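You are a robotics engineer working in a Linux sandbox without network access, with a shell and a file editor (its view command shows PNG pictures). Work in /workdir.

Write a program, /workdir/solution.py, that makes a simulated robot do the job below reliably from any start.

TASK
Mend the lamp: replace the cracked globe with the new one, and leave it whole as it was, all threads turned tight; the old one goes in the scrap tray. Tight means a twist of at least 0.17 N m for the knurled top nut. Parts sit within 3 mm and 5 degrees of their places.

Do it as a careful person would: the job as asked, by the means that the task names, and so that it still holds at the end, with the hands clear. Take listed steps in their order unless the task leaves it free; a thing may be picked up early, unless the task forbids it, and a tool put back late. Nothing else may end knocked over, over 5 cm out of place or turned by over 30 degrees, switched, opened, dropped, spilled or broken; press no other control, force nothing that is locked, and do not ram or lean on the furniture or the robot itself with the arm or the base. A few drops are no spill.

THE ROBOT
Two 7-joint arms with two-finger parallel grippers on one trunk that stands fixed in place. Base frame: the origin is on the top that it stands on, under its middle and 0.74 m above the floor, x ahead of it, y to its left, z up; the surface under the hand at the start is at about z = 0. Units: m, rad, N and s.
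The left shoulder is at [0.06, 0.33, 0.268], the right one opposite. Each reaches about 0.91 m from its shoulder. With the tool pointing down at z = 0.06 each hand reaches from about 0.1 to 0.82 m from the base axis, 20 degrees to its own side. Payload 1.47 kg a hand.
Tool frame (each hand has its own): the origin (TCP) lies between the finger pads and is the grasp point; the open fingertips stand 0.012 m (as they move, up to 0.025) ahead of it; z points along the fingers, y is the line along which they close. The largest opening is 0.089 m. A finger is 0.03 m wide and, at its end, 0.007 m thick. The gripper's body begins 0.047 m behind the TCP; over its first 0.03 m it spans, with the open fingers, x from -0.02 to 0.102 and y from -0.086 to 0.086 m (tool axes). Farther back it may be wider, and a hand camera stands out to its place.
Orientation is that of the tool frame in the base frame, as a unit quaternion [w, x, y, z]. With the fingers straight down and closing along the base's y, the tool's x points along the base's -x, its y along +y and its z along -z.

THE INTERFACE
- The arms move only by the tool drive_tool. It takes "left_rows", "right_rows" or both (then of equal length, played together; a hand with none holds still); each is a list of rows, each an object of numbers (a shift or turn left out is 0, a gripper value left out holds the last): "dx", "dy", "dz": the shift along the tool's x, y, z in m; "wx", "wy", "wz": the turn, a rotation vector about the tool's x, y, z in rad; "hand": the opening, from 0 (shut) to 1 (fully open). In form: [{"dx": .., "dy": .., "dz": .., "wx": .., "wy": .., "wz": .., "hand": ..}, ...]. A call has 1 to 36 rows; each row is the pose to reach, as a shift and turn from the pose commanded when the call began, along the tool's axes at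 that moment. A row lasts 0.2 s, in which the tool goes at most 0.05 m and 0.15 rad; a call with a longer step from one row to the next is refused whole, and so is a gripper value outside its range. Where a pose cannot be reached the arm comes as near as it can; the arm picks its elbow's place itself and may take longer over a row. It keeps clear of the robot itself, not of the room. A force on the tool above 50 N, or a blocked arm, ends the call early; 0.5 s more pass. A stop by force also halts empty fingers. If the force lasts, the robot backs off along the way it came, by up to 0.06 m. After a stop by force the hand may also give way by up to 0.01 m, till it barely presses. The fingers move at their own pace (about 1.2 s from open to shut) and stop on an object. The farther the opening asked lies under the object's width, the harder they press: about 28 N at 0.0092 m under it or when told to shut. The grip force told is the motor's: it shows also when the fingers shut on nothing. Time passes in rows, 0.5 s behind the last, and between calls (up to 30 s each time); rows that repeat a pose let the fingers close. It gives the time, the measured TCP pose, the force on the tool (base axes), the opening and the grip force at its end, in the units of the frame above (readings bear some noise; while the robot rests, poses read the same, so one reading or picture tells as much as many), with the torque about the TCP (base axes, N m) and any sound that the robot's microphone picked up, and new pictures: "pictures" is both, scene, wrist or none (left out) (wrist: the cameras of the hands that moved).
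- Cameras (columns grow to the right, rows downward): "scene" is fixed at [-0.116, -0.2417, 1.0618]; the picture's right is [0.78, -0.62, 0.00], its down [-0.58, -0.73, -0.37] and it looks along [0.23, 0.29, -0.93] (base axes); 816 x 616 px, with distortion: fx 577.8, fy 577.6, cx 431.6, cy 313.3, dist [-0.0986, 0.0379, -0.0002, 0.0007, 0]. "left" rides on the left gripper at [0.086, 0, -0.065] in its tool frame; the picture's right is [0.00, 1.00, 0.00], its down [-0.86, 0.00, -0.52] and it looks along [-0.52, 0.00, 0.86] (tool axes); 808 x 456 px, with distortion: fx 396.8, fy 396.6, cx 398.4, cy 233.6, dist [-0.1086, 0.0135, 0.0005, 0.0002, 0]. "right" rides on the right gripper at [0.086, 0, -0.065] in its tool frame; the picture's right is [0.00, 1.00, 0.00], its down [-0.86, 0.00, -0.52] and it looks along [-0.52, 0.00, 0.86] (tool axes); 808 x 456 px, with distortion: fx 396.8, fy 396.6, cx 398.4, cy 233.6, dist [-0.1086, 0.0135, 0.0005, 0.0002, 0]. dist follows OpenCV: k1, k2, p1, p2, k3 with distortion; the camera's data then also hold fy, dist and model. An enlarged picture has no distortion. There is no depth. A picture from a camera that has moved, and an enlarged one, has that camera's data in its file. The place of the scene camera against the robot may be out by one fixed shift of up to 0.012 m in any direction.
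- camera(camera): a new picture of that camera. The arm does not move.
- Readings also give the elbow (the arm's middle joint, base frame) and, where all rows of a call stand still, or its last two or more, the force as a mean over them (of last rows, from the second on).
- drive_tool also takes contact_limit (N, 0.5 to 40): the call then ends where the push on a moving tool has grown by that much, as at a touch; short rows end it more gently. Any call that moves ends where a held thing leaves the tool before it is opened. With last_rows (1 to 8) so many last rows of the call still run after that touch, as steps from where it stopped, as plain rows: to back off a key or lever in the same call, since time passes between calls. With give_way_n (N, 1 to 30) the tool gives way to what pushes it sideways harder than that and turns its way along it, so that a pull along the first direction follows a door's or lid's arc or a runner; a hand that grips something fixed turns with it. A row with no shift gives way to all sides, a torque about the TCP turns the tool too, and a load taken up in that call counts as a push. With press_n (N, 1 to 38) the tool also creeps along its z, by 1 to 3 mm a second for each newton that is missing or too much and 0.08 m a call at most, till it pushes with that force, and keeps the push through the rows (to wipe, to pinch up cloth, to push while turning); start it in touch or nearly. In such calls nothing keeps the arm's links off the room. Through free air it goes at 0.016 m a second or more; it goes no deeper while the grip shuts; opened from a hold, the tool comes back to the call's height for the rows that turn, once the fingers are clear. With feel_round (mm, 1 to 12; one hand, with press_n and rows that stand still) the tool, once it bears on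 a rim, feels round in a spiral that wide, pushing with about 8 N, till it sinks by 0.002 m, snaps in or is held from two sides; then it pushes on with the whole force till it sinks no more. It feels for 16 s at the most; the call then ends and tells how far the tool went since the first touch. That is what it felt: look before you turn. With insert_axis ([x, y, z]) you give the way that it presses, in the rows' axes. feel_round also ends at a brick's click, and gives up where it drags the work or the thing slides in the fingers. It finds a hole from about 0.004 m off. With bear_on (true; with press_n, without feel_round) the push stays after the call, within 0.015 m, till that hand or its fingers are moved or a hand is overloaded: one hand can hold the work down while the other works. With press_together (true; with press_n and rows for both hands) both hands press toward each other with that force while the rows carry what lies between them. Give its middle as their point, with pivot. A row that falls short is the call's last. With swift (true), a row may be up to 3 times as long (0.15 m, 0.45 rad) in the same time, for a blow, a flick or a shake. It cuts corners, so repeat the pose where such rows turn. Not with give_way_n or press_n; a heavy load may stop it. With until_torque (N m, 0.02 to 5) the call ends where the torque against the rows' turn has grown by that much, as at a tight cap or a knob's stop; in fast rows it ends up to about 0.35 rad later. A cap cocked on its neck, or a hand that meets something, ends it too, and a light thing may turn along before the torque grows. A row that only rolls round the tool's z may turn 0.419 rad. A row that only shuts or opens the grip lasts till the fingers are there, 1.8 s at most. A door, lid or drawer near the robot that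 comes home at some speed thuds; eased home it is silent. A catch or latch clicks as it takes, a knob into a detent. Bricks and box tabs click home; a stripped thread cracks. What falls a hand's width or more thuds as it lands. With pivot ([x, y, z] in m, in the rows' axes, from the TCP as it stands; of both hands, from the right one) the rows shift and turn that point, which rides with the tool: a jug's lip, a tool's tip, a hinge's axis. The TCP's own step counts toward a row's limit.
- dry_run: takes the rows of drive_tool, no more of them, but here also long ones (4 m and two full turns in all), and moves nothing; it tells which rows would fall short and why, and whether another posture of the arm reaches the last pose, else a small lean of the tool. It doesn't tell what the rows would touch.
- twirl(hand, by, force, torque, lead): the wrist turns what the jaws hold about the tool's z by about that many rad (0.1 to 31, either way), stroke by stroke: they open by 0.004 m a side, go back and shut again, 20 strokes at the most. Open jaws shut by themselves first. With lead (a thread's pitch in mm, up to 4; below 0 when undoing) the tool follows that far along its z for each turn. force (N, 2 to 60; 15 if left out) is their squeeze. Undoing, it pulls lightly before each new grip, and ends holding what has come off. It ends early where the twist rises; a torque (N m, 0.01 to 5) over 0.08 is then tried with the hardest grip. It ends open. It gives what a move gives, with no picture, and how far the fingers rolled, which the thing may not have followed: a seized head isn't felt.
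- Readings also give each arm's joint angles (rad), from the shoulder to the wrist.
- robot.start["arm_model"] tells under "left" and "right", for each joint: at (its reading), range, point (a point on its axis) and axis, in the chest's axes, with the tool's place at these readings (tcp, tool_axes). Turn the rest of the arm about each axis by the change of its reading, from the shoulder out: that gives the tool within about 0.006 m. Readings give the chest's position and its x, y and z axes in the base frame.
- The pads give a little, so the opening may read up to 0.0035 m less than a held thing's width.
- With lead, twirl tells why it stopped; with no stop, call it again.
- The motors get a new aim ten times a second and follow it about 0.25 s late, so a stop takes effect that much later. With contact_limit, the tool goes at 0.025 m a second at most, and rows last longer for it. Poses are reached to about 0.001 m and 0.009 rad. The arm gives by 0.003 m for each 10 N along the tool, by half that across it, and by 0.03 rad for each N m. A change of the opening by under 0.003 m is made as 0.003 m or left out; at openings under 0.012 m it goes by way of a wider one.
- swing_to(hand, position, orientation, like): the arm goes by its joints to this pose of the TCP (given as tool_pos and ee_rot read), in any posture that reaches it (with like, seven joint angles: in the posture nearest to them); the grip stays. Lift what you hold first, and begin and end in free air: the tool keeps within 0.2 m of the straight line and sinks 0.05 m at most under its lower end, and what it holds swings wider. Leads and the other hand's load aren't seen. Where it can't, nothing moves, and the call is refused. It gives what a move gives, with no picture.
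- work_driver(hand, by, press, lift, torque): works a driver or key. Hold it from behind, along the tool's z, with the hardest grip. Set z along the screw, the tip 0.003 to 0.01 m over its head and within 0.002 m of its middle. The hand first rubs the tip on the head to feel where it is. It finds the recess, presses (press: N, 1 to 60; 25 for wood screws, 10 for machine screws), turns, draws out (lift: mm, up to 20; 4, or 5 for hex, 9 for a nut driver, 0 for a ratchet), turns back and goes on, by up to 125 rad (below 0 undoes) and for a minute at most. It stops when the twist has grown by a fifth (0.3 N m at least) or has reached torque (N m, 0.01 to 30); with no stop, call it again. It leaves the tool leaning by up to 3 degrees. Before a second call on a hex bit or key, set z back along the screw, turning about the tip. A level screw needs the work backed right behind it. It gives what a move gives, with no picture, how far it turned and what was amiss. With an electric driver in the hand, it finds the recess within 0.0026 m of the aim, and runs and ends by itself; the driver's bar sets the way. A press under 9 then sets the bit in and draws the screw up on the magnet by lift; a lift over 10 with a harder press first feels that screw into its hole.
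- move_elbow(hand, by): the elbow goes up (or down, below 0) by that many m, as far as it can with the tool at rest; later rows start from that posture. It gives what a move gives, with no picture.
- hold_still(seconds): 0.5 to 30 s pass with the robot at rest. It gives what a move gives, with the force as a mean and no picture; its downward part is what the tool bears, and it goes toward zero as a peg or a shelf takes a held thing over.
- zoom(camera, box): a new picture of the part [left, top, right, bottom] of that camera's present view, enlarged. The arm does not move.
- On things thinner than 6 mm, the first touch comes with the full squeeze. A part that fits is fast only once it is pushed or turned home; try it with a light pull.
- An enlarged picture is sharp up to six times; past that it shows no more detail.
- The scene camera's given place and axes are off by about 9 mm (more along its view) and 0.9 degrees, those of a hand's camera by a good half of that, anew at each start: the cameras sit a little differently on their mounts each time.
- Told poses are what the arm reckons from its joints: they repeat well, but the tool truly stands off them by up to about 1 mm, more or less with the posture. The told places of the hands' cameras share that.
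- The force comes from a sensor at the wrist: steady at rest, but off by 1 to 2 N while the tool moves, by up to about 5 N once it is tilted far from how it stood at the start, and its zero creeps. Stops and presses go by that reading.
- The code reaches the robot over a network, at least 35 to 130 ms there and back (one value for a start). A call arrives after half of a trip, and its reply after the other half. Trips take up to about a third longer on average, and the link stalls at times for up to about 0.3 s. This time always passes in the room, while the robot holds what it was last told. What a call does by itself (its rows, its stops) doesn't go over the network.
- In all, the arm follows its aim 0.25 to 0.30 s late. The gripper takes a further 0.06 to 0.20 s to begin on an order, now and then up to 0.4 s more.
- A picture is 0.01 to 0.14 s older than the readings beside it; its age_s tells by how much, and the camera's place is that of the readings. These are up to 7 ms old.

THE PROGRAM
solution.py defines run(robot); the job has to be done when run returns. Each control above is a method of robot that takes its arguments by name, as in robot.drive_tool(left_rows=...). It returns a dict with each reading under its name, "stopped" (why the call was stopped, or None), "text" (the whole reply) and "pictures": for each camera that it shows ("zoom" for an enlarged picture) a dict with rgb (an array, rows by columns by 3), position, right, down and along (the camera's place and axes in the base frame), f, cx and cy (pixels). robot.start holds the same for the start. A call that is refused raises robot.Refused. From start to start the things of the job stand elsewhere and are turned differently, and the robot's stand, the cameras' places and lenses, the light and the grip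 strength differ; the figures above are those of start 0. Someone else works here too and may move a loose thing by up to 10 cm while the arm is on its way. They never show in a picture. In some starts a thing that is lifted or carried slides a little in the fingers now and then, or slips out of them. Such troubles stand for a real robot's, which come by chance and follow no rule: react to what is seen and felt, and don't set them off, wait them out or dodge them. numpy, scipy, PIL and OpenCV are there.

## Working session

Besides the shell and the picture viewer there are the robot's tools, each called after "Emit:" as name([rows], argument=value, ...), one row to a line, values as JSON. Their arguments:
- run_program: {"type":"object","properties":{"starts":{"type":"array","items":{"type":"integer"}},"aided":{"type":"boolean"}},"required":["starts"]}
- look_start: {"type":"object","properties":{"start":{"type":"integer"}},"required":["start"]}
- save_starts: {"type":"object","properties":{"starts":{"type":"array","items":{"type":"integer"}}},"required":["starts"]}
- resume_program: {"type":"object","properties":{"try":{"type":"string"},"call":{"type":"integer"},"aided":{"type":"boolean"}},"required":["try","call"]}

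Start 0 reads:
time: 0.0
left_tool_pos: [0.3797, 0.0944, 0.4656]
left_ee_rot: [0.0, 0.0, 1.0, 0.0]
left_ft_force: [0.0, 0.0, 0.0]
left_ft_torque: [0.0, 0.0, 0.0]
left_grip_width: 0.0889
left_gripper_force: 0.1
left_joint angles: [0.749, -0.171, -0.098, 1.532, -0.016, 1.778, -2.491]
left_elbow: [0.065, 0.333, 0.566]
right_tool_pos: [0.3008, -0.2511, 0.4672]
right_ee_rot: [0.0, 0.0, 1.0, 0.0]
right_ft_force: [0.0, 0.0, 0.0]
right_ft_torque: [0.0, 0.0, 0.0]
right_grip_width: 0.0889
right_gripper_force: 0.1
right_joint angles: [1.175, -0.731, -0.41, 1.866, -0.29, 1.95, -2.389]
right_elbow: [0.017, -0.4852, 0.518]
chest position: [0.0001, -0.0001, 0.2679]
chest axes: [[1.0, 0.0, 0.0], [0.0, 1.0, 0.0], [0.0, 0.0, 1.0]]
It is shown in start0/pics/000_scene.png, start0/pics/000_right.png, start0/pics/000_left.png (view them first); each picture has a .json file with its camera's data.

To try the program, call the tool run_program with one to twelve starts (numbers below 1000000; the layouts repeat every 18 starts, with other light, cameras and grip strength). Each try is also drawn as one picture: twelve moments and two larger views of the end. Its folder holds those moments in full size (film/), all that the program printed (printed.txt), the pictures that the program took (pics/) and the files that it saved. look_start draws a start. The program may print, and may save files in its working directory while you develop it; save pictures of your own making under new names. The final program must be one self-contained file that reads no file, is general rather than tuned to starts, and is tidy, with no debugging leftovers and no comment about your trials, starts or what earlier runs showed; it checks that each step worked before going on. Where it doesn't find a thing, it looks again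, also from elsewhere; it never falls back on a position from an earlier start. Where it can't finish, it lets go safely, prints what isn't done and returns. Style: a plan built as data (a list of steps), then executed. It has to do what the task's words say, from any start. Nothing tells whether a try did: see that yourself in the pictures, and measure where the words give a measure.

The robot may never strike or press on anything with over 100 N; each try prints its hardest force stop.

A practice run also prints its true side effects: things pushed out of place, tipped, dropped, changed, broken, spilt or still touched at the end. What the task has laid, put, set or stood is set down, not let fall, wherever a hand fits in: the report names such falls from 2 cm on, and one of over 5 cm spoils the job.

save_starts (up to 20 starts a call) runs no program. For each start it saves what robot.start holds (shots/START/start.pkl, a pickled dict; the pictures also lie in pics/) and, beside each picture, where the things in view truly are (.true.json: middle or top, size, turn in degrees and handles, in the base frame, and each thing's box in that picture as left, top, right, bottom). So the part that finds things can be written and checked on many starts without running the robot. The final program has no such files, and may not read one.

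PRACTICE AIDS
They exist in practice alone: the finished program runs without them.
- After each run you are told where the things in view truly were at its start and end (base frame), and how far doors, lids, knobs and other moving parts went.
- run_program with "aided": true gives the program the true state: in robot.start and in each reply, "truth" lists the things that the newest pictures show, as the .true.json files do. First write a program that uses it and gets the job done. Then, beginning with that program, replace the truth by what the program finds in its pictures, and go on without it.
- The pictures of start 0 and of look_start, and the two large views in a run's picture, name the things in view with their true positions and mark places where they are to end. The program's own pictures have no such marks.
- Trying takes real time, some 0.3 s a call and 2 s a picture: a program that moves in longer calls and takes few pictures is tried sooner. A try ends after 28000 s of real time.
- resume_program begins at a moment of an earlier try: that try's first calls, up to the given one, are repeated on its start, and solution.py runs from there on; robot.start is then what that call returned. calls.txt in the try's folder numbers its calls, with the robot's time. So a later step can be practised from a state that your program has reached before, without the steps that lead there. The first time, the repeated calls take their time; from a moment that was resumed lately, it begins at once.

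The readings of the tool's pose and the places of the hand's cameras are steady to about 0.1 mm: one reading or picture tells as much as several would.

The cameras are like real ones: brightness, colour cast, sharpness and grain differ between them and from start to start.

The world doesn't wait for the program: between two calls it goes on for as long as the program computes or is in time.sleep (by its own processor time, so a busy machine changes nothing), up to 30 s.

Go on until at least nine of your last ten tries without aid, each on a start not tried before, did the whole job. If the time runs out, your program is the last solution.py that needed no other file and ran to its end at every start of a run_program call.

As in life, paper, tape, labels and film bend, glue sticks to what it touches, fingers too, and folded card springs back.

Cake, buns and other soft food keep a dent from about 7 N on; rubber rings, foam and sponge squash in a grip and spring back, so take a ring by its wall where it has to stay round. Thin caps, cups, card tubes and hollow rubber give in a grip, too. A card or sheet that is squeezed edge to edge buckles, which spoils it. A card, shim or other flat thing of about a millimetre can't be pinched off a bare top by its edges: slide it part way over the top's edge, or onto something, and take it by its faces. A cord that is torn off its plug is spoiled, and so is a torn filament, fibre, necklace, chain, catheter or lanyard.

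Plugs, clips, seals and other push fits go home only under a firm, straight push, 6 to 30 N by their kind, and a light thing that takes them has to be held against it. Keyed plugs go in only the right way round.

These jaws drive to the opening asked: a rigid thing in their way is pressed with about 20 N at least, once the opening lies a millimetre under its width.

```bash
cd /workdir && ls -laR . | head -50 && cat start0/pics/*.json; nproc; free -g; python3 -c "import cv2, numpy, scipy, sys; print(cv2.__version__, numpy.__version__, scipy.__version__, sys.version)"
```

```text
.:
total 16
drwxr-xr-x  4 agent agent 4096 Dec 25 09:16 .
drwxr-xr-x 22 root  root  4096 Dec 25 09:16 ..
drwxr-xr-x  2 agent agent 4096 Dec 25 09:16 pics
drwxr-xr-x  3 agent agent 4096 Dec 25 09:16 start0

./pics:
total 8
drwxr-xr-x 2 agent agent 4096 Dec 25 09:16 .
drwxr-xr-x 4 agent agent 4096 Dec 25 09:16 ..

./start0:
total 12
drwxr-xr-x 3 agent agent 4096 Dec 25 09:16 .
drwxr-xr-x 4 agent agent 4096 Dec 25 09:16 ..
drwxr-xr-x 2 agent agent 4096 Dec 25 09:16 pics

./start0/pics:
total 1724
drwxr-xr-x 2 agent agent   4096 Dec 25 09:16 .
drwxr-xr-x 3 agent agent   4096 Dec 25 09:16 ..
-rw-r--r-- 1 agent agent    273 Jan  1  1970 000_left.json
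-rw-r--r-- 1 agent agent 470067 Jan  1  1970 000_left.png
-rw-r--r-- 1 agent agent    274 Jan  1  1970 000_right.json
-rw-r--r-- 1 agent agent 530837 Jan  1  1970 000_right.png
-rw-r--r-- 1 agent agent    278 Jan  1  1970 000_scene.json
-rw-r--r-- 1 agent agent 740138 Jan  1  1970 000_scene.png
{"position": [0.2931, 0.0943, 0.5316], "right": [-0.0002, 1.0, -0.0005], "down": [0.856, 0.0004, 0.5169], "along": [0.5169, -0.0003, -0.856], "f": 396.8, "cx": 398.4, "cy": 233.6, "fy": 396.6, "dist": [-0.1086, 0.0135, 0.0005, 0.0002, 0], "model": "radial", "age_s": 0.045}{"position": [0.2141, -0.2503, 0.5336], "right": [0.0001, 1.0, 0.0009], "down": [0.8561, -0.0006, 0.5168], "along": [0.5168, 0.0007, -0.8561], "f": 396.8, "cx": 398.4, "cy": 233.6, "fy": 396.6, "dist": [-0.1086, 0.0135, 0.0005, 0.0002, 0], "model": "radial", "age_s": 0.034}{"position": [-0.116, -0.2417, 1.0618], "right": [0.7808, -0.6248, 0.0], "down": [-0.5815, -0.7266, -0.3659], "along": [0.2286, 0.2857, -0.9307], "f": 577.8, "cx": 431.6, "cy": 313.3, "fy": 577.6, "dist": [-0.0986, 0.0379, -0.0002, 0.0007, 0], "model": "radial", "age_s": 0.045}2
               total        used        free      shared  buff/cache   available
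Mem:               3           0           3           0           0           3
Swap:              0           0           0
4.12.0 2.3.5 1.16.1 3.13.15 (main, Aug  5 2026, 12:25:43) [GCC 15.3.0]
```

View /workdir/start0/pics/000_scene.png

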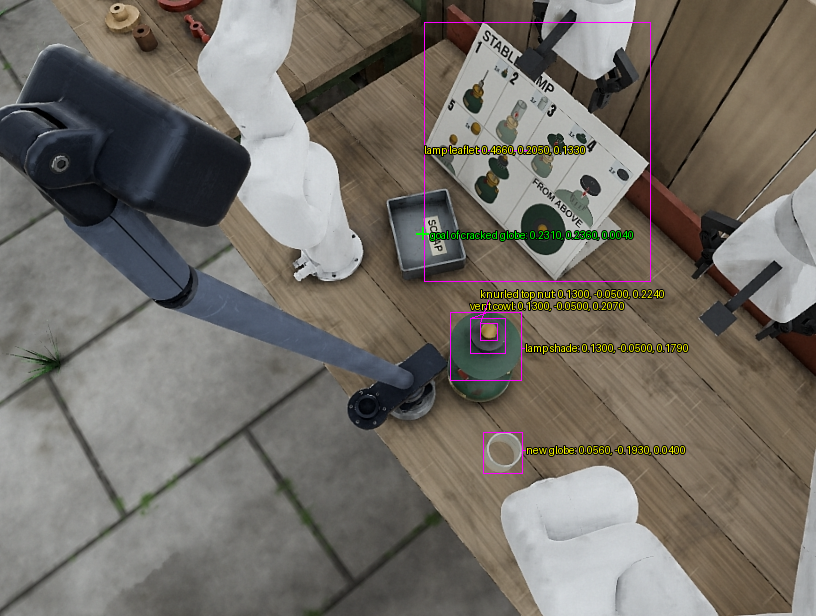

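View /workdir/start0/pics/000_right.png

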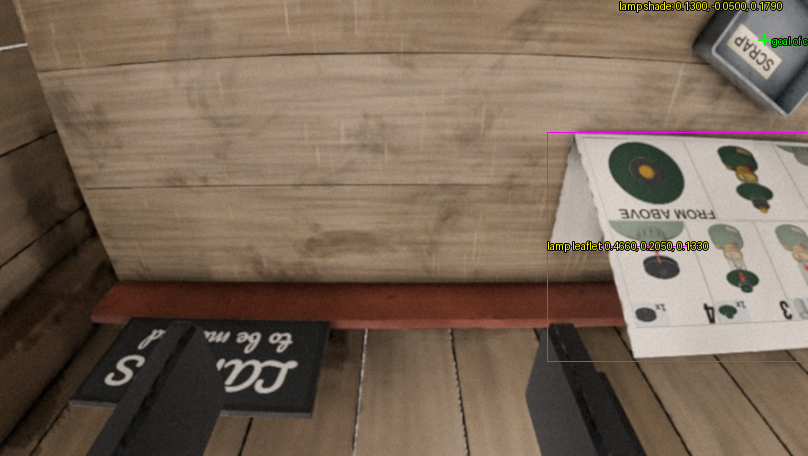

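View /workdir/start0/pics/000_left.png

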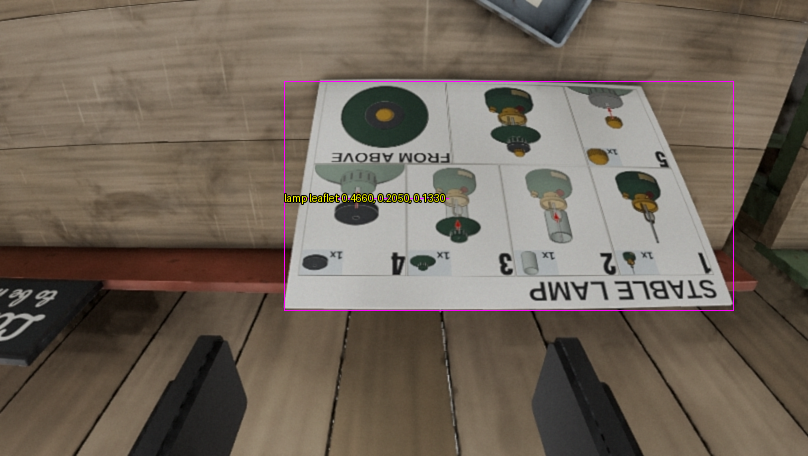

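Emit:
save_starts(starts=[0,1,2,3,4,5,6,7,8,9,10,11,12,13,14,15,16,17])

```text
shots/0: start.pkl, pics/000_scene.true.json, pics/000_right.true.json, pics/000_left.true.json
shots/1: start.pkl, pics/000_scene.true.json, pics/000_right.true.json, pics/000_left.true.json
shots/2: start.pkl, pics/000_scene.true.json, pics/000_right.true.json, pics/000_left.true.json
shots/3: start.pkl, pics/000_scene.true.json, pics/000_right.true.json, pics/000_left.true.json
shots/4: start.pkl, pics/000_scene.true.json, pics/000_right.true.json, pics/000_left.true.json
shots/5: start.pkl, pics/000_scene.true.json, pics/000_right.true.json, pics/000_left.true.json
shots/6: start.pkl, pics/000_scene.true.json, pics/000_right.true.json, pics/000_left.true.json
shots/7: start.pkl, pics/000_scene.true.json, pics/000_right.true.json, pics/000_left.true.json
shots/8: start.pkl, pics/000_scene.true.json, pics/000_right.true.json, pics/000_left.true.json
shots/9: start.pkl, pics/000_scene.true.json, pics/000_right.true.json, pics/000_left.true.json
shots/10: start.pkl, pics/000_scene.true.json, pics/000_right.true.json, pics/000_left.true.json
shots/11: start.pkl, pics/000_scene.true.json, pics/000_right.true.json, pics/000_left.true.json
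shots/12: start.pkl, pics/000_scene.true.json, pics/000_right.true.json, pics/000_left.true.json
shots/13: start.pkl, pics/000_scene.true.json, pics/000_right.true.json, pics/000_left.true.json
shots/14: start.pkl, pics/000_scene.true.json, pics/000_right.true.json, pics/000_left.true.json
shots/15: start.pkl, pics/000_scene.true.json, pics/000_right.true.json, pics/000_left.true.json
shots/16: start.pkl, pics/000_scene.true.json, pics/000_right.true.json, pics/000_left.true.json
shots/17: start.pkl, pics/000_scene.true.json, pics/000_right.true.json, pics/000_left.true.json
```

Emit:
look_start(start=1)

```text
time: 0.0
left_tool_pos: [0.3915, 0.0091, 0.4174]
left_ee_rot: [0.0, 0.0, 1.0, 0.0]
left_ft_force: [0.0, 0.0, 0.0]
left_ft_torque: [0.0, 0.0, 0.0]
left_grip_width: 0.0888
left_gripper_force: 0.1
left_joint angles: [0.59, -0.01, 0.178, 1.506, 0.002, 1.644, -2.374]
left_elbow: [0.0949, 0.2951, 0.5618]
right_tool_pos: [0.281, -0.2721, 0.478]
right_ee_rot: [0.0, -0.001, 1.0, 0.0]
right_ft_force: [0.0, 0.0, 0.0]
right_ft_torque: [0.0, 0.0, 0.0]
right_grip_width: 0.0888
right_gripper_force: 0.1
right_joint angles: [1.157, -0.789, -0.379, 1.855, -0.297, 2.019, -2.391]
right_elbow: [0.0081, -0.497, 0.5091]
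chest position: [-0.0, -0.0001, 0.268]
chest axes: [[1.0, 0.0002, 0.0], [-0.0002, 1.0, 0.0], [0.0, 0.0, 1.0]]
pictures: runs/002_start1/pics/000_scene.png, runs/002_start1/pics/000_right.png, runs/002_start1/pics/000_left.png
```

```bash
cd /workdir && ls -R shots/0 runs; cat shots/0/pics/000_scene.true.json; echo; python3 -c "
import pickle
s=pickle.load(open('shots/0/start.pkl','rb'))
for k,v in s.items():
    if k=='pictures':
        for c,p in v.items(): print(c,{a:(b.shape if a=='rgb' else b) for a,b in p.items()})
    else: print(k,repr(v))
"
```

```text
runs:
002_start1

runs/002_start1:
pics

runs/002_start1/pics:
000_left.json
000_left.png
000_right.json
000_right.png
000_scene.json
000_scene.png

shots/0:
pics
start.pkl

shots/0/pics:
000_left.json
000_left.png
000_left.true.json
000_right.json
000_right.png
000_right.true.json
000_scene.json
000_scene.png
000_scene.true.json
{"time_s": 0.0, "things": [{"name": "new globe", "centre": [0.056, -0.193, 0.04], "size": [0.058, 0.058, 0.08], "yaw": -172.0, "tilt": 0, "foot_top_z": [0.0, 0.08], "box": [483, 432, 522, 473]}, {"name": "lamp shade", "centre": [0.13, -0.05, 0.179], "size": [0.118, 0.118, 0.043], "yaw": -90.0, "tilt": 0, "foot_top_z": [0.157, 0.2], "box": [450, 312, 521, 380]}, {"name": "vent cowl", "centre": [0.13, -0.05, 0.207], "size": [0.054, 0.051, 0.014], "yaw": -90.0, "tilt": 0, "foot_top_z": [0.2, 0.214], "box": [470, 318, 505, 353]}, {"name": "knurled top nut", "centre": [0.13, -0.05, 0.224], "size": [0.025, 0.025, 0.019], "yaw": -90.0, "tilt": 0, "foot_top_z": [0.214, 0.233], "box": [480, 323, 497, 340]}, {"name": "scrap tray", "top": [0.231, 0.236, 0.004], "size": [0.16, 0.12], "yaw": -117.0}, {"name": "lamp leaflet", "centre": [0.466, 0.205, 0.133], "size": [0.42, 0.193, 0.265], "yaw": -90.0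, "tilt": 0, "foot_top_z": [0.0, 0.265], "box": [424, 22, 650, 281]}]}
stopped None
text 'time: 0.0\nleft_tool_pos: [0.3797, 0.0944, 0.4656]\nleft_ee_rot: [0.0, 0.0, 1.0, 0.0]\nleft_ft_force: [0.0, 0.0, 0.0]\nleft_ft_torque: [0.0, 0.0, 0.0]\nleft_grip_width: 0.0889\nleft_gripper_force: 0.1\nleft_joint angles: [0.749, -0.171, -0.098, 1.532, -0.016, 1.778, -2.491]\nleft_elbow: [0.065, 0.333, 0.566]\nright_tool_pos: [0.3008, -0.2511, 0.4672]\nright_ee_rot: [0.0, 0.0, 1.0, 0.0]\nright_ft_force: [0.0, 0.0, 0.0]\nright_ft_torque: [0.0, 0.0, 0.0]\nright_grip_width: 0.0889\nright_gripper_force: 0.1\nright_joint angles: [1.175, -0.731, -0.41, 1.866, -0.29, 1.95, -2.389]\nright_elbow: [0.017, -0.4852, 0.518]\nchest position: [0.0001, -0.0001, 0.2679]\nchest axes: [[1.0, 0.0, 0.0], [0.0, 1.0, 0.0], [0.0, 0.0, 1.0]]'
time 0.0
left_tool_pos [0.3797, 0.0944, 0.4656]
left_ee_rot [0.0, 0.0, 1.0, 0.0]
left_ft_force [0.0, 0.0, 0.0]
left_ft_torque [0.0, 0.0, 0.0]
left_grip_width 0.0889
left_gripper_force 0.1
left_joint angles [0.749, -0.171, -0.098, 1.532, -0.016, 1.778, -2.491]
left_elbow [0.065, 0.333, 0.566]
right_tool_pos [0.3008, -0.2511, 0.4672]
right_ee_rot [0.0, 0.0, 1.0, 0.0]
right_ft_force [0.0, 0.0, 0.0]
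right_ft_torque [0.0, 0.0, 0.0]
right_grip_width 0.0889
right_gripper_force 0.1
right_joint angles [1.175, -0.731, -0.41, 1.866, -0.29, 1.95, -2.389]
right_elbow [0.017, -0.4852, 0.518]
chest position [0.0001, -0.0001, 0.2679]
chest axes [[1.0, 0.0, 0.0], [0.0, 1.0, 0.0], [0.0, 0.0, 1.0]]
scene {'position': array([-0.116 , -0.2417,  1.0618]), 'right': array([ 0.7808, -0.6248,  0.    ]), 'down': array([-0.5815, -0.7266, -0.3659]), 'along': array([ 0.2286,  0.2857, -0.9307]), 'f': 577.8, 'cx': 431.6, 'cy': 313.3, 'fy': 577.6, 'dist': array([-0.0986,  0.0379, -0.0002,  0.0007,  0.    ]), 'model': 'radial', 'age_s': 0.045, 'rgb': (616, 816, 3)}
right {'position': array([ 0.2141, -0.2503,  0.5336]), 'right': array([1.e-04, 1.e+00, 9.e-04]), 'down': array([ 8.561e-01, -6.000e-04,  5.168e-01]), 'along': array([ 5.168e-01,  7.000e-04, -8.561e-01]), 'f': 396.8, 'cx': 398.4, 'cy': 233.6, 'fy': 396.6, 'dist': array([-0.1086,  0.0135,  0.0005,  0.0002,  0.    ]), 'model': 'radial', 'age_s': 0.034, 'rgb': (456, 808, 3)}
left {'position': array([0.2931, 0.0943, 0.5316]), 'right': array([-2.e-04,  1.e+00, -5.e-04]), 'down': array([8.560e-01, 4.000e-04, 5.169e-01]), 'along': array([ 5.169e-01, -3.000e-04, -8.560e-01]), 'f': 396.8, 'cx': 398.4, 'cy': 233.6, 'fy': 396.6, 'dist': array([-0.1086,  0.0135,  0.0005,  0.0002,  0.    ]), 'model': 'radial', 'age_s': 0.045, 'rgb': (456, 808, 3)}
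arm_model {'left': {'at': [0.74944, -0.17157, -0.09704, 1.53292, -0.01623, 1.77901, -2.49076], 'range': [[-3.05433, 3.05433], [-2.02458, 2.05949], [-3.05433, 3.05433], [-0.05236, 3.15905], [-3.05433, 3.05433], [-1.65806, 3.10669], [-3.05433, 3.05433]], 'point': [[0.06, 0.33, 0.0], [0.06, 0.33, 0.0], [0.0234, 0.3641, 0.2887], [0.0645, 0.3327, 0.2977], [0.3193, 0.1406, 0.4444], [0.3193, 0.1406, 0.4444], [0.3798, 0.0946, 0.3474]], 'axis': [[0.0, 0.0, -1.0], [0.6812, 0.7321, 0.0], [0.125, -0.1163, -0.9853], [0.608, 0.7937, -0.0166], [-0.7787, 0.5922, -0.207], [0.6055, 0.7959, -0.0007], [0.0002, 0.0008, 1.0]], 'slides': [False, False, False, False, False, False, False], 'tcp': [0.3797, 0.0944, 0.1976], 'tool_axes': [[-1.0, -0.0005, 0.0002], [-0.0005, 1.0, -0.0008], [-0.0002, -0.0008, -1.0]]}, 'right': {'at': [1.17373, -0.73112, -0.40945, 1.86558, -0.28938, 1.94901, -2.38988], 'range': [[-3.05433, 3.05433], [-2.02458, 2.05949], [-3.05433, 3.05433], [-0.05236, 3.15905], [-3.05433, 3.05433], [-1.65806, 3.10669], [-3.05433, 3.05433]], 'point': [[0.06, -0.33, 0.0], [0.06, -0.33, 0.0], [-0.0157, -0.5104, 0.2182], [0.0175, -0.4854, 0.2503], [0.2451, -0.3032, 0.446], [0.2451, -0.3032, 0.446], [0.3006, -0.2512, 0.349]], 'axis': [[0.0, 0.0, 1.0], [-0.9222, 0.3867, 0.0], [-0.2582, -0.6157, 0.7445], [-0.7314, 0.6281, 0.2658], [0.679, 0.6342, 0.3698], [-0.6828, 0.7306, 0.0007], [-0.0001, 0.0008, -1.0]], 'slides': [False, False, False, False, False, False, False], 'tcp': [0.3006, -0.2511, 0.1992], 'tool_axes': [[-1.0, 0.0002, 0.0001], [0.0002, 1.0, 0.0008], [-0.0001, 0.0008, -1.0]]}}
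```

View /workdir/runs/002_start1/pics/000_scene.png

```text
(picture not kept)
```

```bash
cd /workdir && mkdir -p dev && cat > dev/summ.py <<'E'
import pickle, json, numpy as np, cv2, sys
ims=[]
for i in range(18):
    s=pickle.load(open(f'shots/{i}/start.pkl','rb'))
    th={}
    for c in ['scene','left','right']:
        for t in json.load(open(f'shots/{i}/pics/000_{c}.true.json'))['things']:
            th.setdefault(t['name'],t)
    print('---',i,'L',s['left_tool_pos'],s['left_ee_rot'],'R',s['right_tool_pos'],s['right_ee_rot'], 'cam',s['pictures']['scene']['position'],s['pictures']['scene']['along'], s['pictures']['scene']['f'], s['arm_model']['left']['point'][0], s['arm_model']['right']['point'][0], s['chest position'])
    for n,t in th.items():
        print('   ',n,t.get('centre',t.get('top')),t['size'],t['yaw'],t.get('foot_top_z'))
    im=s['pictures']['scene']['rgb'][:,:,::-1].copy()
    cv2.putText(im,str(i),(10,40),0,1.5,(0,0,255),3)
    ims.append(im)
for k in range(3):
    g=ims[k*6:k*6+6]
    sheet=np.vstack([np.hstack(g[0:2]),np.hstack(g[2:4]),np.hstack(g[4:6])])
    cv2.imwrite(f'dev/sheet{k}.png',sheet)
E
python3 dev/summ.py
```

```text
--- 0 L [0.3797, 0.0944, 0.4656] [0.0, 0.0, 1.0, 0.0] R [0.3008, -0.2511, 0.4672] [0.0, 0.0, 1.0, 0.0] cam [-0.116  -0.2417  1.0618] [ 0.2286  0.2857 -0.9307] 577.8 [0.06, 0.33, 0.0] [0.06, -0.33, 0.0] [0.0001, -0.0001, 0.2679]
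    new globe [0.056, -0.193, 0.04] [0.058, 0.058, 0.08] -172.0 [0.0, 0.08]
    lamp shade [0.13, -0.05, 0.179] [0.118, 0.118, 0.043] -90.0 [0.157, 0.2]
    vent cowl [0.13, -0.05, 0.207] [0.054, 0.051, 0.014] -90.0 [0.2, 0.214]
    knurled top nut [0.13, -0.05, 0.224] [0.025, 0.025, 0.019] -90.0 [0.214, 0.233]
    scrap tray [0.231, 0.236, 0.004] [0.16, 0.12] -117.0 None
    lamp leaflet [0.466, 0.205, 0.133] [0.42, 0.193, 0.265] -90.0 [0.0, 0.265]
--- 1 L [0.3915, 0.0091, 0.4174] [0.0, 0.0, 1.0, 0.0] R [0.281, -0.2721, 0.478] [0.0, -0.001, 1.0, 0.0] cam [ 0.676  -0.0661  1.1085] [-0.2217 -0.135  -0.9657] 648.3 [0.06, 0.33, 0.0] [0.06, -0.33, 0.0] [-0.0, -0.0001, 0.268]
    new globe [0.28, -0.021, 0.04] [0.058, 0.058, 0.08] 173.0 [0.0, 0.08]
    lamp shade [0.438, -0.198, 0.179] [0.118, 0.118, 0.043] 135.0 [0.157, 0.2]
    vent cowl [0.438, -0.198, 0.207] [0.054, 0.051, 0.014] 135.0 [0.2, 0.214]
    knurled top nut [0.438, -0.198, 0.224] [0.025, 0.025, 0.019] 135.0 [0.214, 0.233]
    cracked globe [0.438, -0.198, 0.134] [0.058, 0.058, 0.08] 135.0 [0.094, 0.174]
    scrap tray [0.656, -0.302, 0.004] [0.16, 0.12] 162.0 None
    lamp tank [0.438, -0.198, 0.112] [0.12, 0.12, 0.224] 135.0 [0.0, 0.224]
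--- 2 L [0.3916, 0.0121, 0.4132] [0.0, -0.001, 1.0, 0.0] R [0.3744, -0.3962, 0.3906] [0.0, 0.0, 1.0, 0.0] cam [ 0.7687 -0.175   1.0674] [-0.2618 -0.0029 -0.9651] 734.1 [0.06, 0.33, 0.0] [0.06, -0.33, 0.0] [0.0, 0.0001, 0.2677]
    new globe [0.407, 0.001, 0.04] [0.058, 0.058, 0.08] 32.0 [0.0, 0.08]
    lamp shade [0.438, -0.198, 0.179] [0.118, 0.118, 0.043] 135.0 [0.157, 0.2]
    vent cowl [0.438, -0.198, 0.207] [0.054, 0.051, 0.014] 135.0 [0.2, 0.214]
    knurled top nut [0.438, -0.198, 0.224] [0.025, 0.025, 0.019] 135.0 [0.214, 0.233]
    cracked globe [0.438, -0.198, 0.134] [0.058, 0.058, 0.08] 135.0 [0.094, 0.174]
    scrap tray [0.587, -0.428, 0.004] [0.16, 0.12] 137.0 None
    lamp leaflet [0.31, -0.516, 0.133] [0.42, 0.193, 0.265] 133.0 [0.0, 0.265]
    lamp tank [0.438, -0.198, 0.112] [0.12, 0.12, 0.224] 135.0 [0.0, 0.224]
--- 3 L [0.3194, 0.0202, 0.4701] [0.0, 0.0, 1.0, -0.001] R [0.3267, -0.2164, 0.4347] [0.002, 0.0, 1.0, 0.001] cam [-0.2469 -0.452   0.7936] [ 0.5169  0.5661 -0.6421] 775.1 [0.06, 0.33, 0.0] [0.06, -0.33, 0.0] [-0.0, 0.0001, 0.2679]
    new globe [0.225, -0.158, 0.04] [0.058, 0.058, 0.08] 179.0 [0.0, 0.08]
    lamp shade [0.13, -0.05, 0.179] [0.118, 0.118, 0.043] -90.0 [0.157, 0.2]
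    vent cowl [0.13, -0.05, 0.207] [0.054, 0.051, 0.014] -90.0 [0.2, 0.214]
    knurled top nut [0.13, -0.05, 0.224] [0.025, 0.025, 0.019] -90.0 [0.214, 0.233]
    cracked globe [0.13, -0.05, 0.134] [0.058, 0.058, 0.08] -90.0 [0.094, 0.174]
    scrap tray [0.138, 0.143, 0.004] [0.16, 0.12] -70.0 None
    lamp leaflet [0.394, 0.146, 0.133] [0.42, 0.193, 0.265] -89.0 [0.0, 0.265]
--- 4 L [0.318, -0.0302, 0.4917] [0.001, 0.0, 1.0, 0.001] R [0.4486, -0.4462, 0.4101] [0.0, 0.0, 1.0, 0.0] cam [ 1.1759 -0.4415  0.9583] [-0.6765  0.1468 -0.7216] 663.4 [0.06, 0.33, 0.0] [0.06, -0.33, 0.0] [-0.0001, 0.0001, 0.2678]
    new globe [0.287, 0.029, 0.04] [0.058, 0.058, 0.08] 143.0 [0.0, 0.08]
    lamp shade [0.438, -0.198, 0.179] [0.118, 0.118, 0.043] 135.0 [0.157, 0.2]
    vent cowl [0.438, -0.198, 0.207] [0.054, 0.051, 0.014] 135.0 [0.2, 0.214]
    knurled top nut [0.438, -0.198, 0.224] [0.025, 0.025, 0.019] 135.0 [0.214, 0.233]
    cracked globe [0.438, -0.198, 0.134] [0.058, 0.058, 0.08] 135.0 [0.094, 0.174]
    scrap tray [0.642, -0.438, 0.004] [0.16, 0.12] 106.0 None
    lamp leaflet [0.521, -0.655, 0.133] [0.42, 0.193, 0.265] 129.0 [0.0, 0.265]
    lamp tank [0.438, -0.198, 0.112] [0.12, 0.12, 0.224] 135.0 [0.0, 0.224]
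--- 5 L [0.319, -0.0214, 0.4541] [-0.001, 0.001, 1.0, 0.002] R [0.3733, -0.4123, 0.4089] [0.0, 0.0, 1.0, 0.0] cam [-0.3678 -0.0098  1.4217] [ 0.3338  0.     -0.9426] 775.1 [0.06, 0.33, 0.0] [0.06, -0.33, 0.0] [0.0001, -0.0002, 0.268]
    new globe [-0.003, -0.195, 0.04] [0.058, 0.058, 0.08] -37.0 [0.0, 0.08]
    lamp shade [0.13, -0.15, 0.179] [0.118, 0.118, 0.043] -90.0 [0.157, 0.2]
    vent cowl [0.13, -0.15, 0.207] [0.054, 0.051, 0.014] -90.0 [0.2, 0.214]
    knurled top nut [0.13, -0.15, 0.224] [0.025, 0.025, 0.019] -90.0 [0.214, 0.233]
    scrap tray [0.242, 0.165, 0.004] [0.16, 0.12] -79.0 None
    lamp leaflet [0.511, -0.009, 0.133] [0.42, 0.193, 0.265] -89.0 [0.0, 0.265]
--- 6 L [0.3917, 0.0015, 0.3868] [0.0, 0.0, 1.0, 0.0] R [0.2973, -0.2551, 0.4783] [0.0, 0.0, 1.0, 0.001] cam [ 0.7548 -0.1091  1.1057] [-0.2825 -0.0933 -0.9547] 648.9 [0.06, 0.33, 0.0] [0.06, -0.33, 0.0] [0.0001, -0.0001, 0.2678]
    new globe [0.258, -0.01, 0.04] [0.058, 0.058, 0.08] 177.0 [0.0, 0.08]
    lamp shade [0.438, -0.198, 0.179] [0.118, 0.118, 0.043] 135.0 [0.157, 0.2]
    vent cowl [0.438, -0.198, 0.207] [0.054, 0.051, 0.014] 135.0 [0.2, 0.214]
    knurled top nut [0.438, -0.198, 0.224] [0.025, 0.025, 0.019] 135.0 [0.214, 0.233]
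    cracked globe [0.438, -0.198, 0.134] [0.058, 0.058, 0.08] 135.0 [0.094, 0.174]
    scrap tray [0.633, -0.312, 0.004] [0.16, 0.12] 119.0 None
    lamp tank [0.438, -0.198, 0.112] [0.12, 0.12, 0.224] 135.0 [0.0, 0.224]
--- 7 L [0.3193, -0.0275, 0.4802] [0.0, 0.0, 1.0, 0.0] R [0.3962, -0.4857, 0.4044] [-0.001, -0.001, 1.0, 0.0] cam [0.9015 0.151  1.3966] [-0.2992 -0.2861 -0.9103] 775.1 [0.06, 0.33, 0.0] [0.06, -0.33, 0.0] [-0.0002, -0.0, 0.2678]
    new globe [0.49, -0.061, 0.04] [0.058, 0.058, 0.08] -92.0 [0.0, 0.08]
    lamp shade [0.438, -0.198, 0.179] [0.118, 0.118, 0.043] 135.0 [0.157, 0.2]
    vent cowl [0.438, -0.198, 0.207] [0.054, 0.051, 0.014] 135.0 [0.2, 0.214]
    knurled top nut [0.438, -0.198, 0.224] [0.025, 0.025, 0.019] 135.0 [0.214, 0.233]
    cracked globe [0.438, -0.198, 0.134] [0.058, 0.058, 0.08] 135.0 [0.094, 0.174]
    scrap tray [0.543, -0.365, 0.004] [0.16, 0.12] 123.0 None
    lamp leaflet [0.421, -0.597, 0.133] [0.42, 0.193, 0.265] 130.0 [0.0, 0.265]
--- 8 L [0.3919, 0.0132, 0.4486] [0.001, -0.001, 1.0, 0.0] R [0.2794, -0.2752, 0.4241] [0.0, 0.0, 1.0, 0.0] cam [ 0.6902 -0.0579  1.1456] [-0.1964 -0.1641 -0.9667] 736.6 [0.06, 0.33, 0.0] [0.06, -0.33, 0.0] [-0.0, -0.0, 0.2681]
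    new globe [0.271, 0.008, 0.04] [0.058, 0.058, 0.08] -117.0 [0.0, 0.08]
    lamp shade [0.438, -0.198, 0.179] [0.118, 0.118, 0.043] 135.0 [0.157, 0.2]
    vent cowl [0.438, -0.198, 0.207] [0.054, 0.051, 0.014] 135.0 [0.2, 0.214]
    knurled top nut [0.438, -0.198, 0.224] [0.025, 0.025, 0.019] 135.0 [0.214, 0.233]
    cracked globe [0.438, -0.198, 0.134] [0.058, 0.058, 0.08] 135.0 [0.094, 0.174]
    scrap tray [0.618, -0.294, 0.004] [0.16, 0.12] 158.0 None
    lamp tank [0.438, -0.198, 0.112] [0.12, 0.12, 0.224] 135.0 [0.0, 0.224]
--- 9 L [0.3966, 0.5094, 0.4303] [0.0, 0.0, 1.0, 0.0] R [0.3164, 0.0518, 0.3893] [0.0, 0.001, 1.0, 0.001] cam [0.7093 0.8717 0.7561] [-0.2553 -0.7182 -0.6473] 703.3 [0.06, 0.33, 0.0] [0.06, -0.33, 0.0] [0.0, -0.0002, 0.268]
    new globe [0.391, 0.502, 0.04] [0.058, 0.058, 0.08] 16.0 [0.0, 0.08]
    lamp shade [0.42, 0.3, 0.179] [0.118, 0.118, 0.043] 90.0 [0.157, 0.2]
    vent cowl [0.42, 0.3, 0.207] [0.054, 0.051, 0.014] 90.0 [0.2, 0.214]
    knurled top nut [0.42, 0.3, 0.224] [0.025, 0.025, 0.019] 90.0 [0.214, 0.233]
    cracked globe [0.42, 0.3, 0.134] [0.058, 0.058, 0.08] 90.0 [0.094, 0.174]
    scrap tray [0.47, 0.04, 0.004] [0.16, 0.12] 128.0 None
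    lamp leaflet [0.218, 0.022, 0.133] [0.42, 0.193, 0.265] 96.0 [0.0, 0.265]
    lamp tank [0.42, 0.3, 0.112] [0.12, 0.12, 0.224] 90.0 [0.0, 0.224]
--- 10 L [0.3188, 0.0303, 0.4729] [0.0, 0.0, 1.0, 0.0] R [0.3194, -0.2271, 0.4775] [0.0, 0.0, 1.0, 0.0] cam [-0.095  -0.0016  1.0786] [ 0.257   0.0094 -0.9664] 666.7 [0.06, 0.33, 0.0] [0.06, -0.33, 0.0] [0.0001, -0.0, 0.2681]
    new globe [0.122, -0.193, 0.04] [0.058, 0.058, 0.08] 177.0 [0.0, 0.08]
    lamp shade [0.13, -0.05, 0.179] [0.118, 0.118, 0.043] -90.0 [0.157, 0.2]
    vent cowl [0.13, -0.05, 0.207] [0.054, 0.051, 0.014] -90.0 [0.2, 0.214]
    knurled top nut [0.13, -0.05, 0.224] [0.025, 0.025, 0.019] -90.0 [0.214, 0.233]
    scrap tray [0.182, 0.153, 0.004] [0.16, 0.12] -117.0 None
    lamp leaflet [0.423, 0.227, 0.133] [0.42, 0.193, 0.265] -84.0 [0.0, 0.265]
--- 11 L [0.3201, 0.0098, 0.474] [0.0, 0.0, 1.0, 0.0] R [0.2674, -0.2851, 0.478] [0.0, -0.001, 1.0, 0.0] cam [ 0.9228 -0.2194  1.084 ] [-0.4575 -0.0553 -0.8875] 652.8 [0.06, 0.33, 0.0] [0.06, -0.33, 0.0] [0.0001, 0.0001, 0.2681]
    new globe [0.37, -0.006, 0.04] [0.058, 0.058, 0.08] 31.0 [0.0, 0.08]
    lamp shade [0.438, -0.198, 0.179] [0.118, 0.118, 0.043] 135.0 [0.157, 0.2]
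    vent cowl [0.438, -0.198, 0.207] [0.054, 0.051, 0.014] 135.0 [0.2, 0.214]
    knurled top nut [0.438, -0.198, 0.224] [0.025, 0.025, 0.019] 135.0 [0.214, 0.233]
    cracked globe [0.438, -0.198, 0.134] [0.058, 0.058, 0.08] 135.0 [0.094, 0.174]
    scrap tray [0.589, -0.302, 0.004] [0.16, 0.12] 159.0 None
--- 12 L [0.337, 0.4134, 0.3941] [0.001, 0.0, 1.0, 0.001] R [0.3188, 0.0329, 0.407] [0.0, 0.0, 1.0, 0.0] cam [ 0.5811 -0.3857  0.7849] [-0.5012  0.5515 -0.6669] 738.0 [0.06, 0.33, 0.0] [0.06, -0.33, 0.0] [0.0, -0.0001, 0.2681]
    new globe [0.187, 0.182, 0.04] [0.058, 0.058, 0.08] 122.0 [0.0, 0.08]
    lamp shade [0.07, 0.15, 0.179] [0.118, 0.118, 0.043] 90.0 [0.157, 0.2]
    vent cowl [0.07, 0.15, 0.207] [0.054, 0.051, 0.014] 90.0 [0.2, 0.214]
    knurled top nut [0.07, 0.15, 0.224] [0.025, 0.025, 0.019] 90.0 [0.214, 0.233]
    cracked globe [0.07, 0.15, 0.134] [0.058, 0.058, 0.08] 90.0 [0.094, 0.174]
    scrap tray [0.157, -0.071, 0.004] [0.16, 0.12] 107.0 None
--- 13 L [0.3853, -0.0698, 0.3622] [0.0, 0.001, 1.0, 0.0] R [0.3199, -0.3344, 0.4148] [0.0, 0.0, 1.0, 0.0] cam [ 0.4809 -0.6426  1.0827] [-0.212   0.1737 -0.9617] 712.7 [0.06, 0.33, 0.0] [0.06, -0.33, 0.0] [0.0, 0.0001, 0.2679]
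    new globe [0.203, -0.129, 0.04] [0.058, 0.058, 0.08] 165.0 [0.0, 0.08]
    lamp shade [0.22, -0.3, 0.179] [0.118, 0.118, 0.043] 90.0 [0.157, 0.2]
    vent cowl [0.22, -0.3, 0.207] [0.054, 0.051, 0.014] 90.0 [0.2, 0.214]
    knurled top nut [0.22, -0.3, 0.224] [0.025, 0.025, 0.019] 90.0 [0.214, 0.233]
    scrap tray [0.195, -0.609, 0.004] [0.16, 0.12] 100.0 None
    lamp tank [0.22, -0.3, 0.112] [0.12, 0.12, 0.224] 90.0 [0.0, 0.224]
--- 14 L [0.3915, -0.0038, 0.4249] [0.0, 0.0, 1.0, 0.0] R [0.2591, -0.2932, 0.4621] [0.0, 0.0, 1.0, -0.001] cam [0.5773 0.6979 1.0406] [-0.032  -0.743  -0.6686] 775.1 [0.06, 0.33, 0.0] [0.06, -0.33, 0.0] [0.0001, 0.0, 0.2679]
    new globe [0.287, -0.064, 0.04] [0.058, 0.058, 0.08] 159.0 [0.0, 0.08]
    lamp shade [0.438, -0.198, 0.179] [0.118, 0.118, 0.043] 135.0 [0.157, 0.2]
    vent cowl [0.438, -0.198, 0.207] [0.054, 0.051, 0.014] 135.0 [0.2, 0.214]
    knurled top nut [0.438, -0.198, 0.224] [0.025, 0.025, 0.019] 135.0 [0.214, 0.233]
    cracked globe [0.438, -0.198, 0.134] [0.058, 0.058, 0.08] 135.0 [0.094, 0.174]
    scrap tray [0.646, -0.448, 0.004] [0.16, 0.12] 150.0 None
    lamp tank [0.438, -0.198, 0.112] [0.12, 0.12, 0.224] 135.0 [0.0, 0.224]
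--- 15 L [0.3908, 0.0257, 0.4292] [0.001, -0.001, 1.0, 0.001] R [0.2896, -0.2649, 0.4888] [0.0, 0.001, 1.0, 0.0] cam [ 0.783  -0.1751  1.093 ] [-0.3562 -0.0375 -0.9337] 647.5 [0.06, 0.33, 0.0] [0.06, -0.33, 0.0] [-0.0001, -0.0, 0.2678]
    new globe [0.263, 0.012, 0.04] [0.058, 0.058, 0.08] 42.0 [0.0, 0.08]
    lamp shade [0.438, -0.198, 0.179] [0.118, 0.118, 0.043] 135.0 [0.157, 0.2]
    vent cowl [0.438, -0.198, 0.207] [0.054, 0.051, 0.014] 135.0 [0.2, 0.214]
    knurled top nut [0.438, -0.198, 0.224] [0.025, 0.025, 0.019] 135.0 [0.214, 0.233]
    cracked globe [0.438, -0.198, 0.134] [0.058, 0.058, 0.08] 135.0 [0.094, 0.174]
    scrap tray [0.609, -0.369, 0.004] [0.16, 0.12] 149.0 None
--- 16 L [0.3184, 0.0332, 0.4683] [0.0, 0.0, 1.0, 0.0] R [0.2968, -0.2549, 0.4682] [0.0, 0.0, 1.0, 0.002] cam [-0.1419 -0.0377  1.1035] [ 0.2698 -0.0418 -0.962 ] 637.9 [0.06, 0.33, 0.0] [0.06, -0.33, 0.0] [0.0, 0.0001, 0.2679]
    new globe [0.058, -0.205, 0.04] [0.058, 0.058, 0.08] 71.0 [0.0, 0.08]
    lamp shade [0.13, -0.05, 0.179] [0.118, 0.118, 0.043] -90.0 [0.157, 0.2]
    vent cowl [0.13, -0.05, 0.207] [0.054, 0.051, 0.014] -90.0 [0.2, 0.214]
    knurled top nut [0.13, -0.05, 0.224] [0.025, 0.025, 0.019] -90.0 [0.214, 0.233]
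    scrap tray [0.216, 0.253, 0.004] [0.16, 0.12] -111.0 None
    lamp leaflet [0.489, 0.176, 0.133] [0.42, 0.193, 0.265] -96.0 [0.0, 0.265]
--- 17 L [0.3819, 0.0887, 0.4586] [0.0, 0.0, 1.0, 0.0] R [0.3162, -0.2325, 0.4459] [0.002, 0.0, 1.0, 0.0] cam [-0.0831 -0.0539  1.065 ] [ 0.3139  0.0011 -0.9495] 603.3 [0.06, 0.33, 0.0] [0.06, -0.33, 0.0] [-0.0002, 0.0001, 0.268]
    new globe [0.205, -0.212, 0.04] [0.058, 0.058, 0.08] 126.0 [0.0, 0.08]
    lamp shade [0.13, -0.05, 0.179] [0.118, 0.118, 0.043] -90.0 [0.157, 0.2]
    vent cowl [0.13, -0.05, 0.207] [0.054, 0.051, 0.014] -90.0 [0.2, 0.214]
    knurled top nut [0.13, -0.05, 0.224] [0.025, 0.025, 0.019] -90.0 [0.214, 0.233]
    scrap tray [0.244, 0.215, 0.004] [0.16, 0.12] -79.0 None
    lamp leaflet [0.446, 0.115, 0.133] [0.42, 0.193, 0.265] -93.0 [0.0, 0.265]
```

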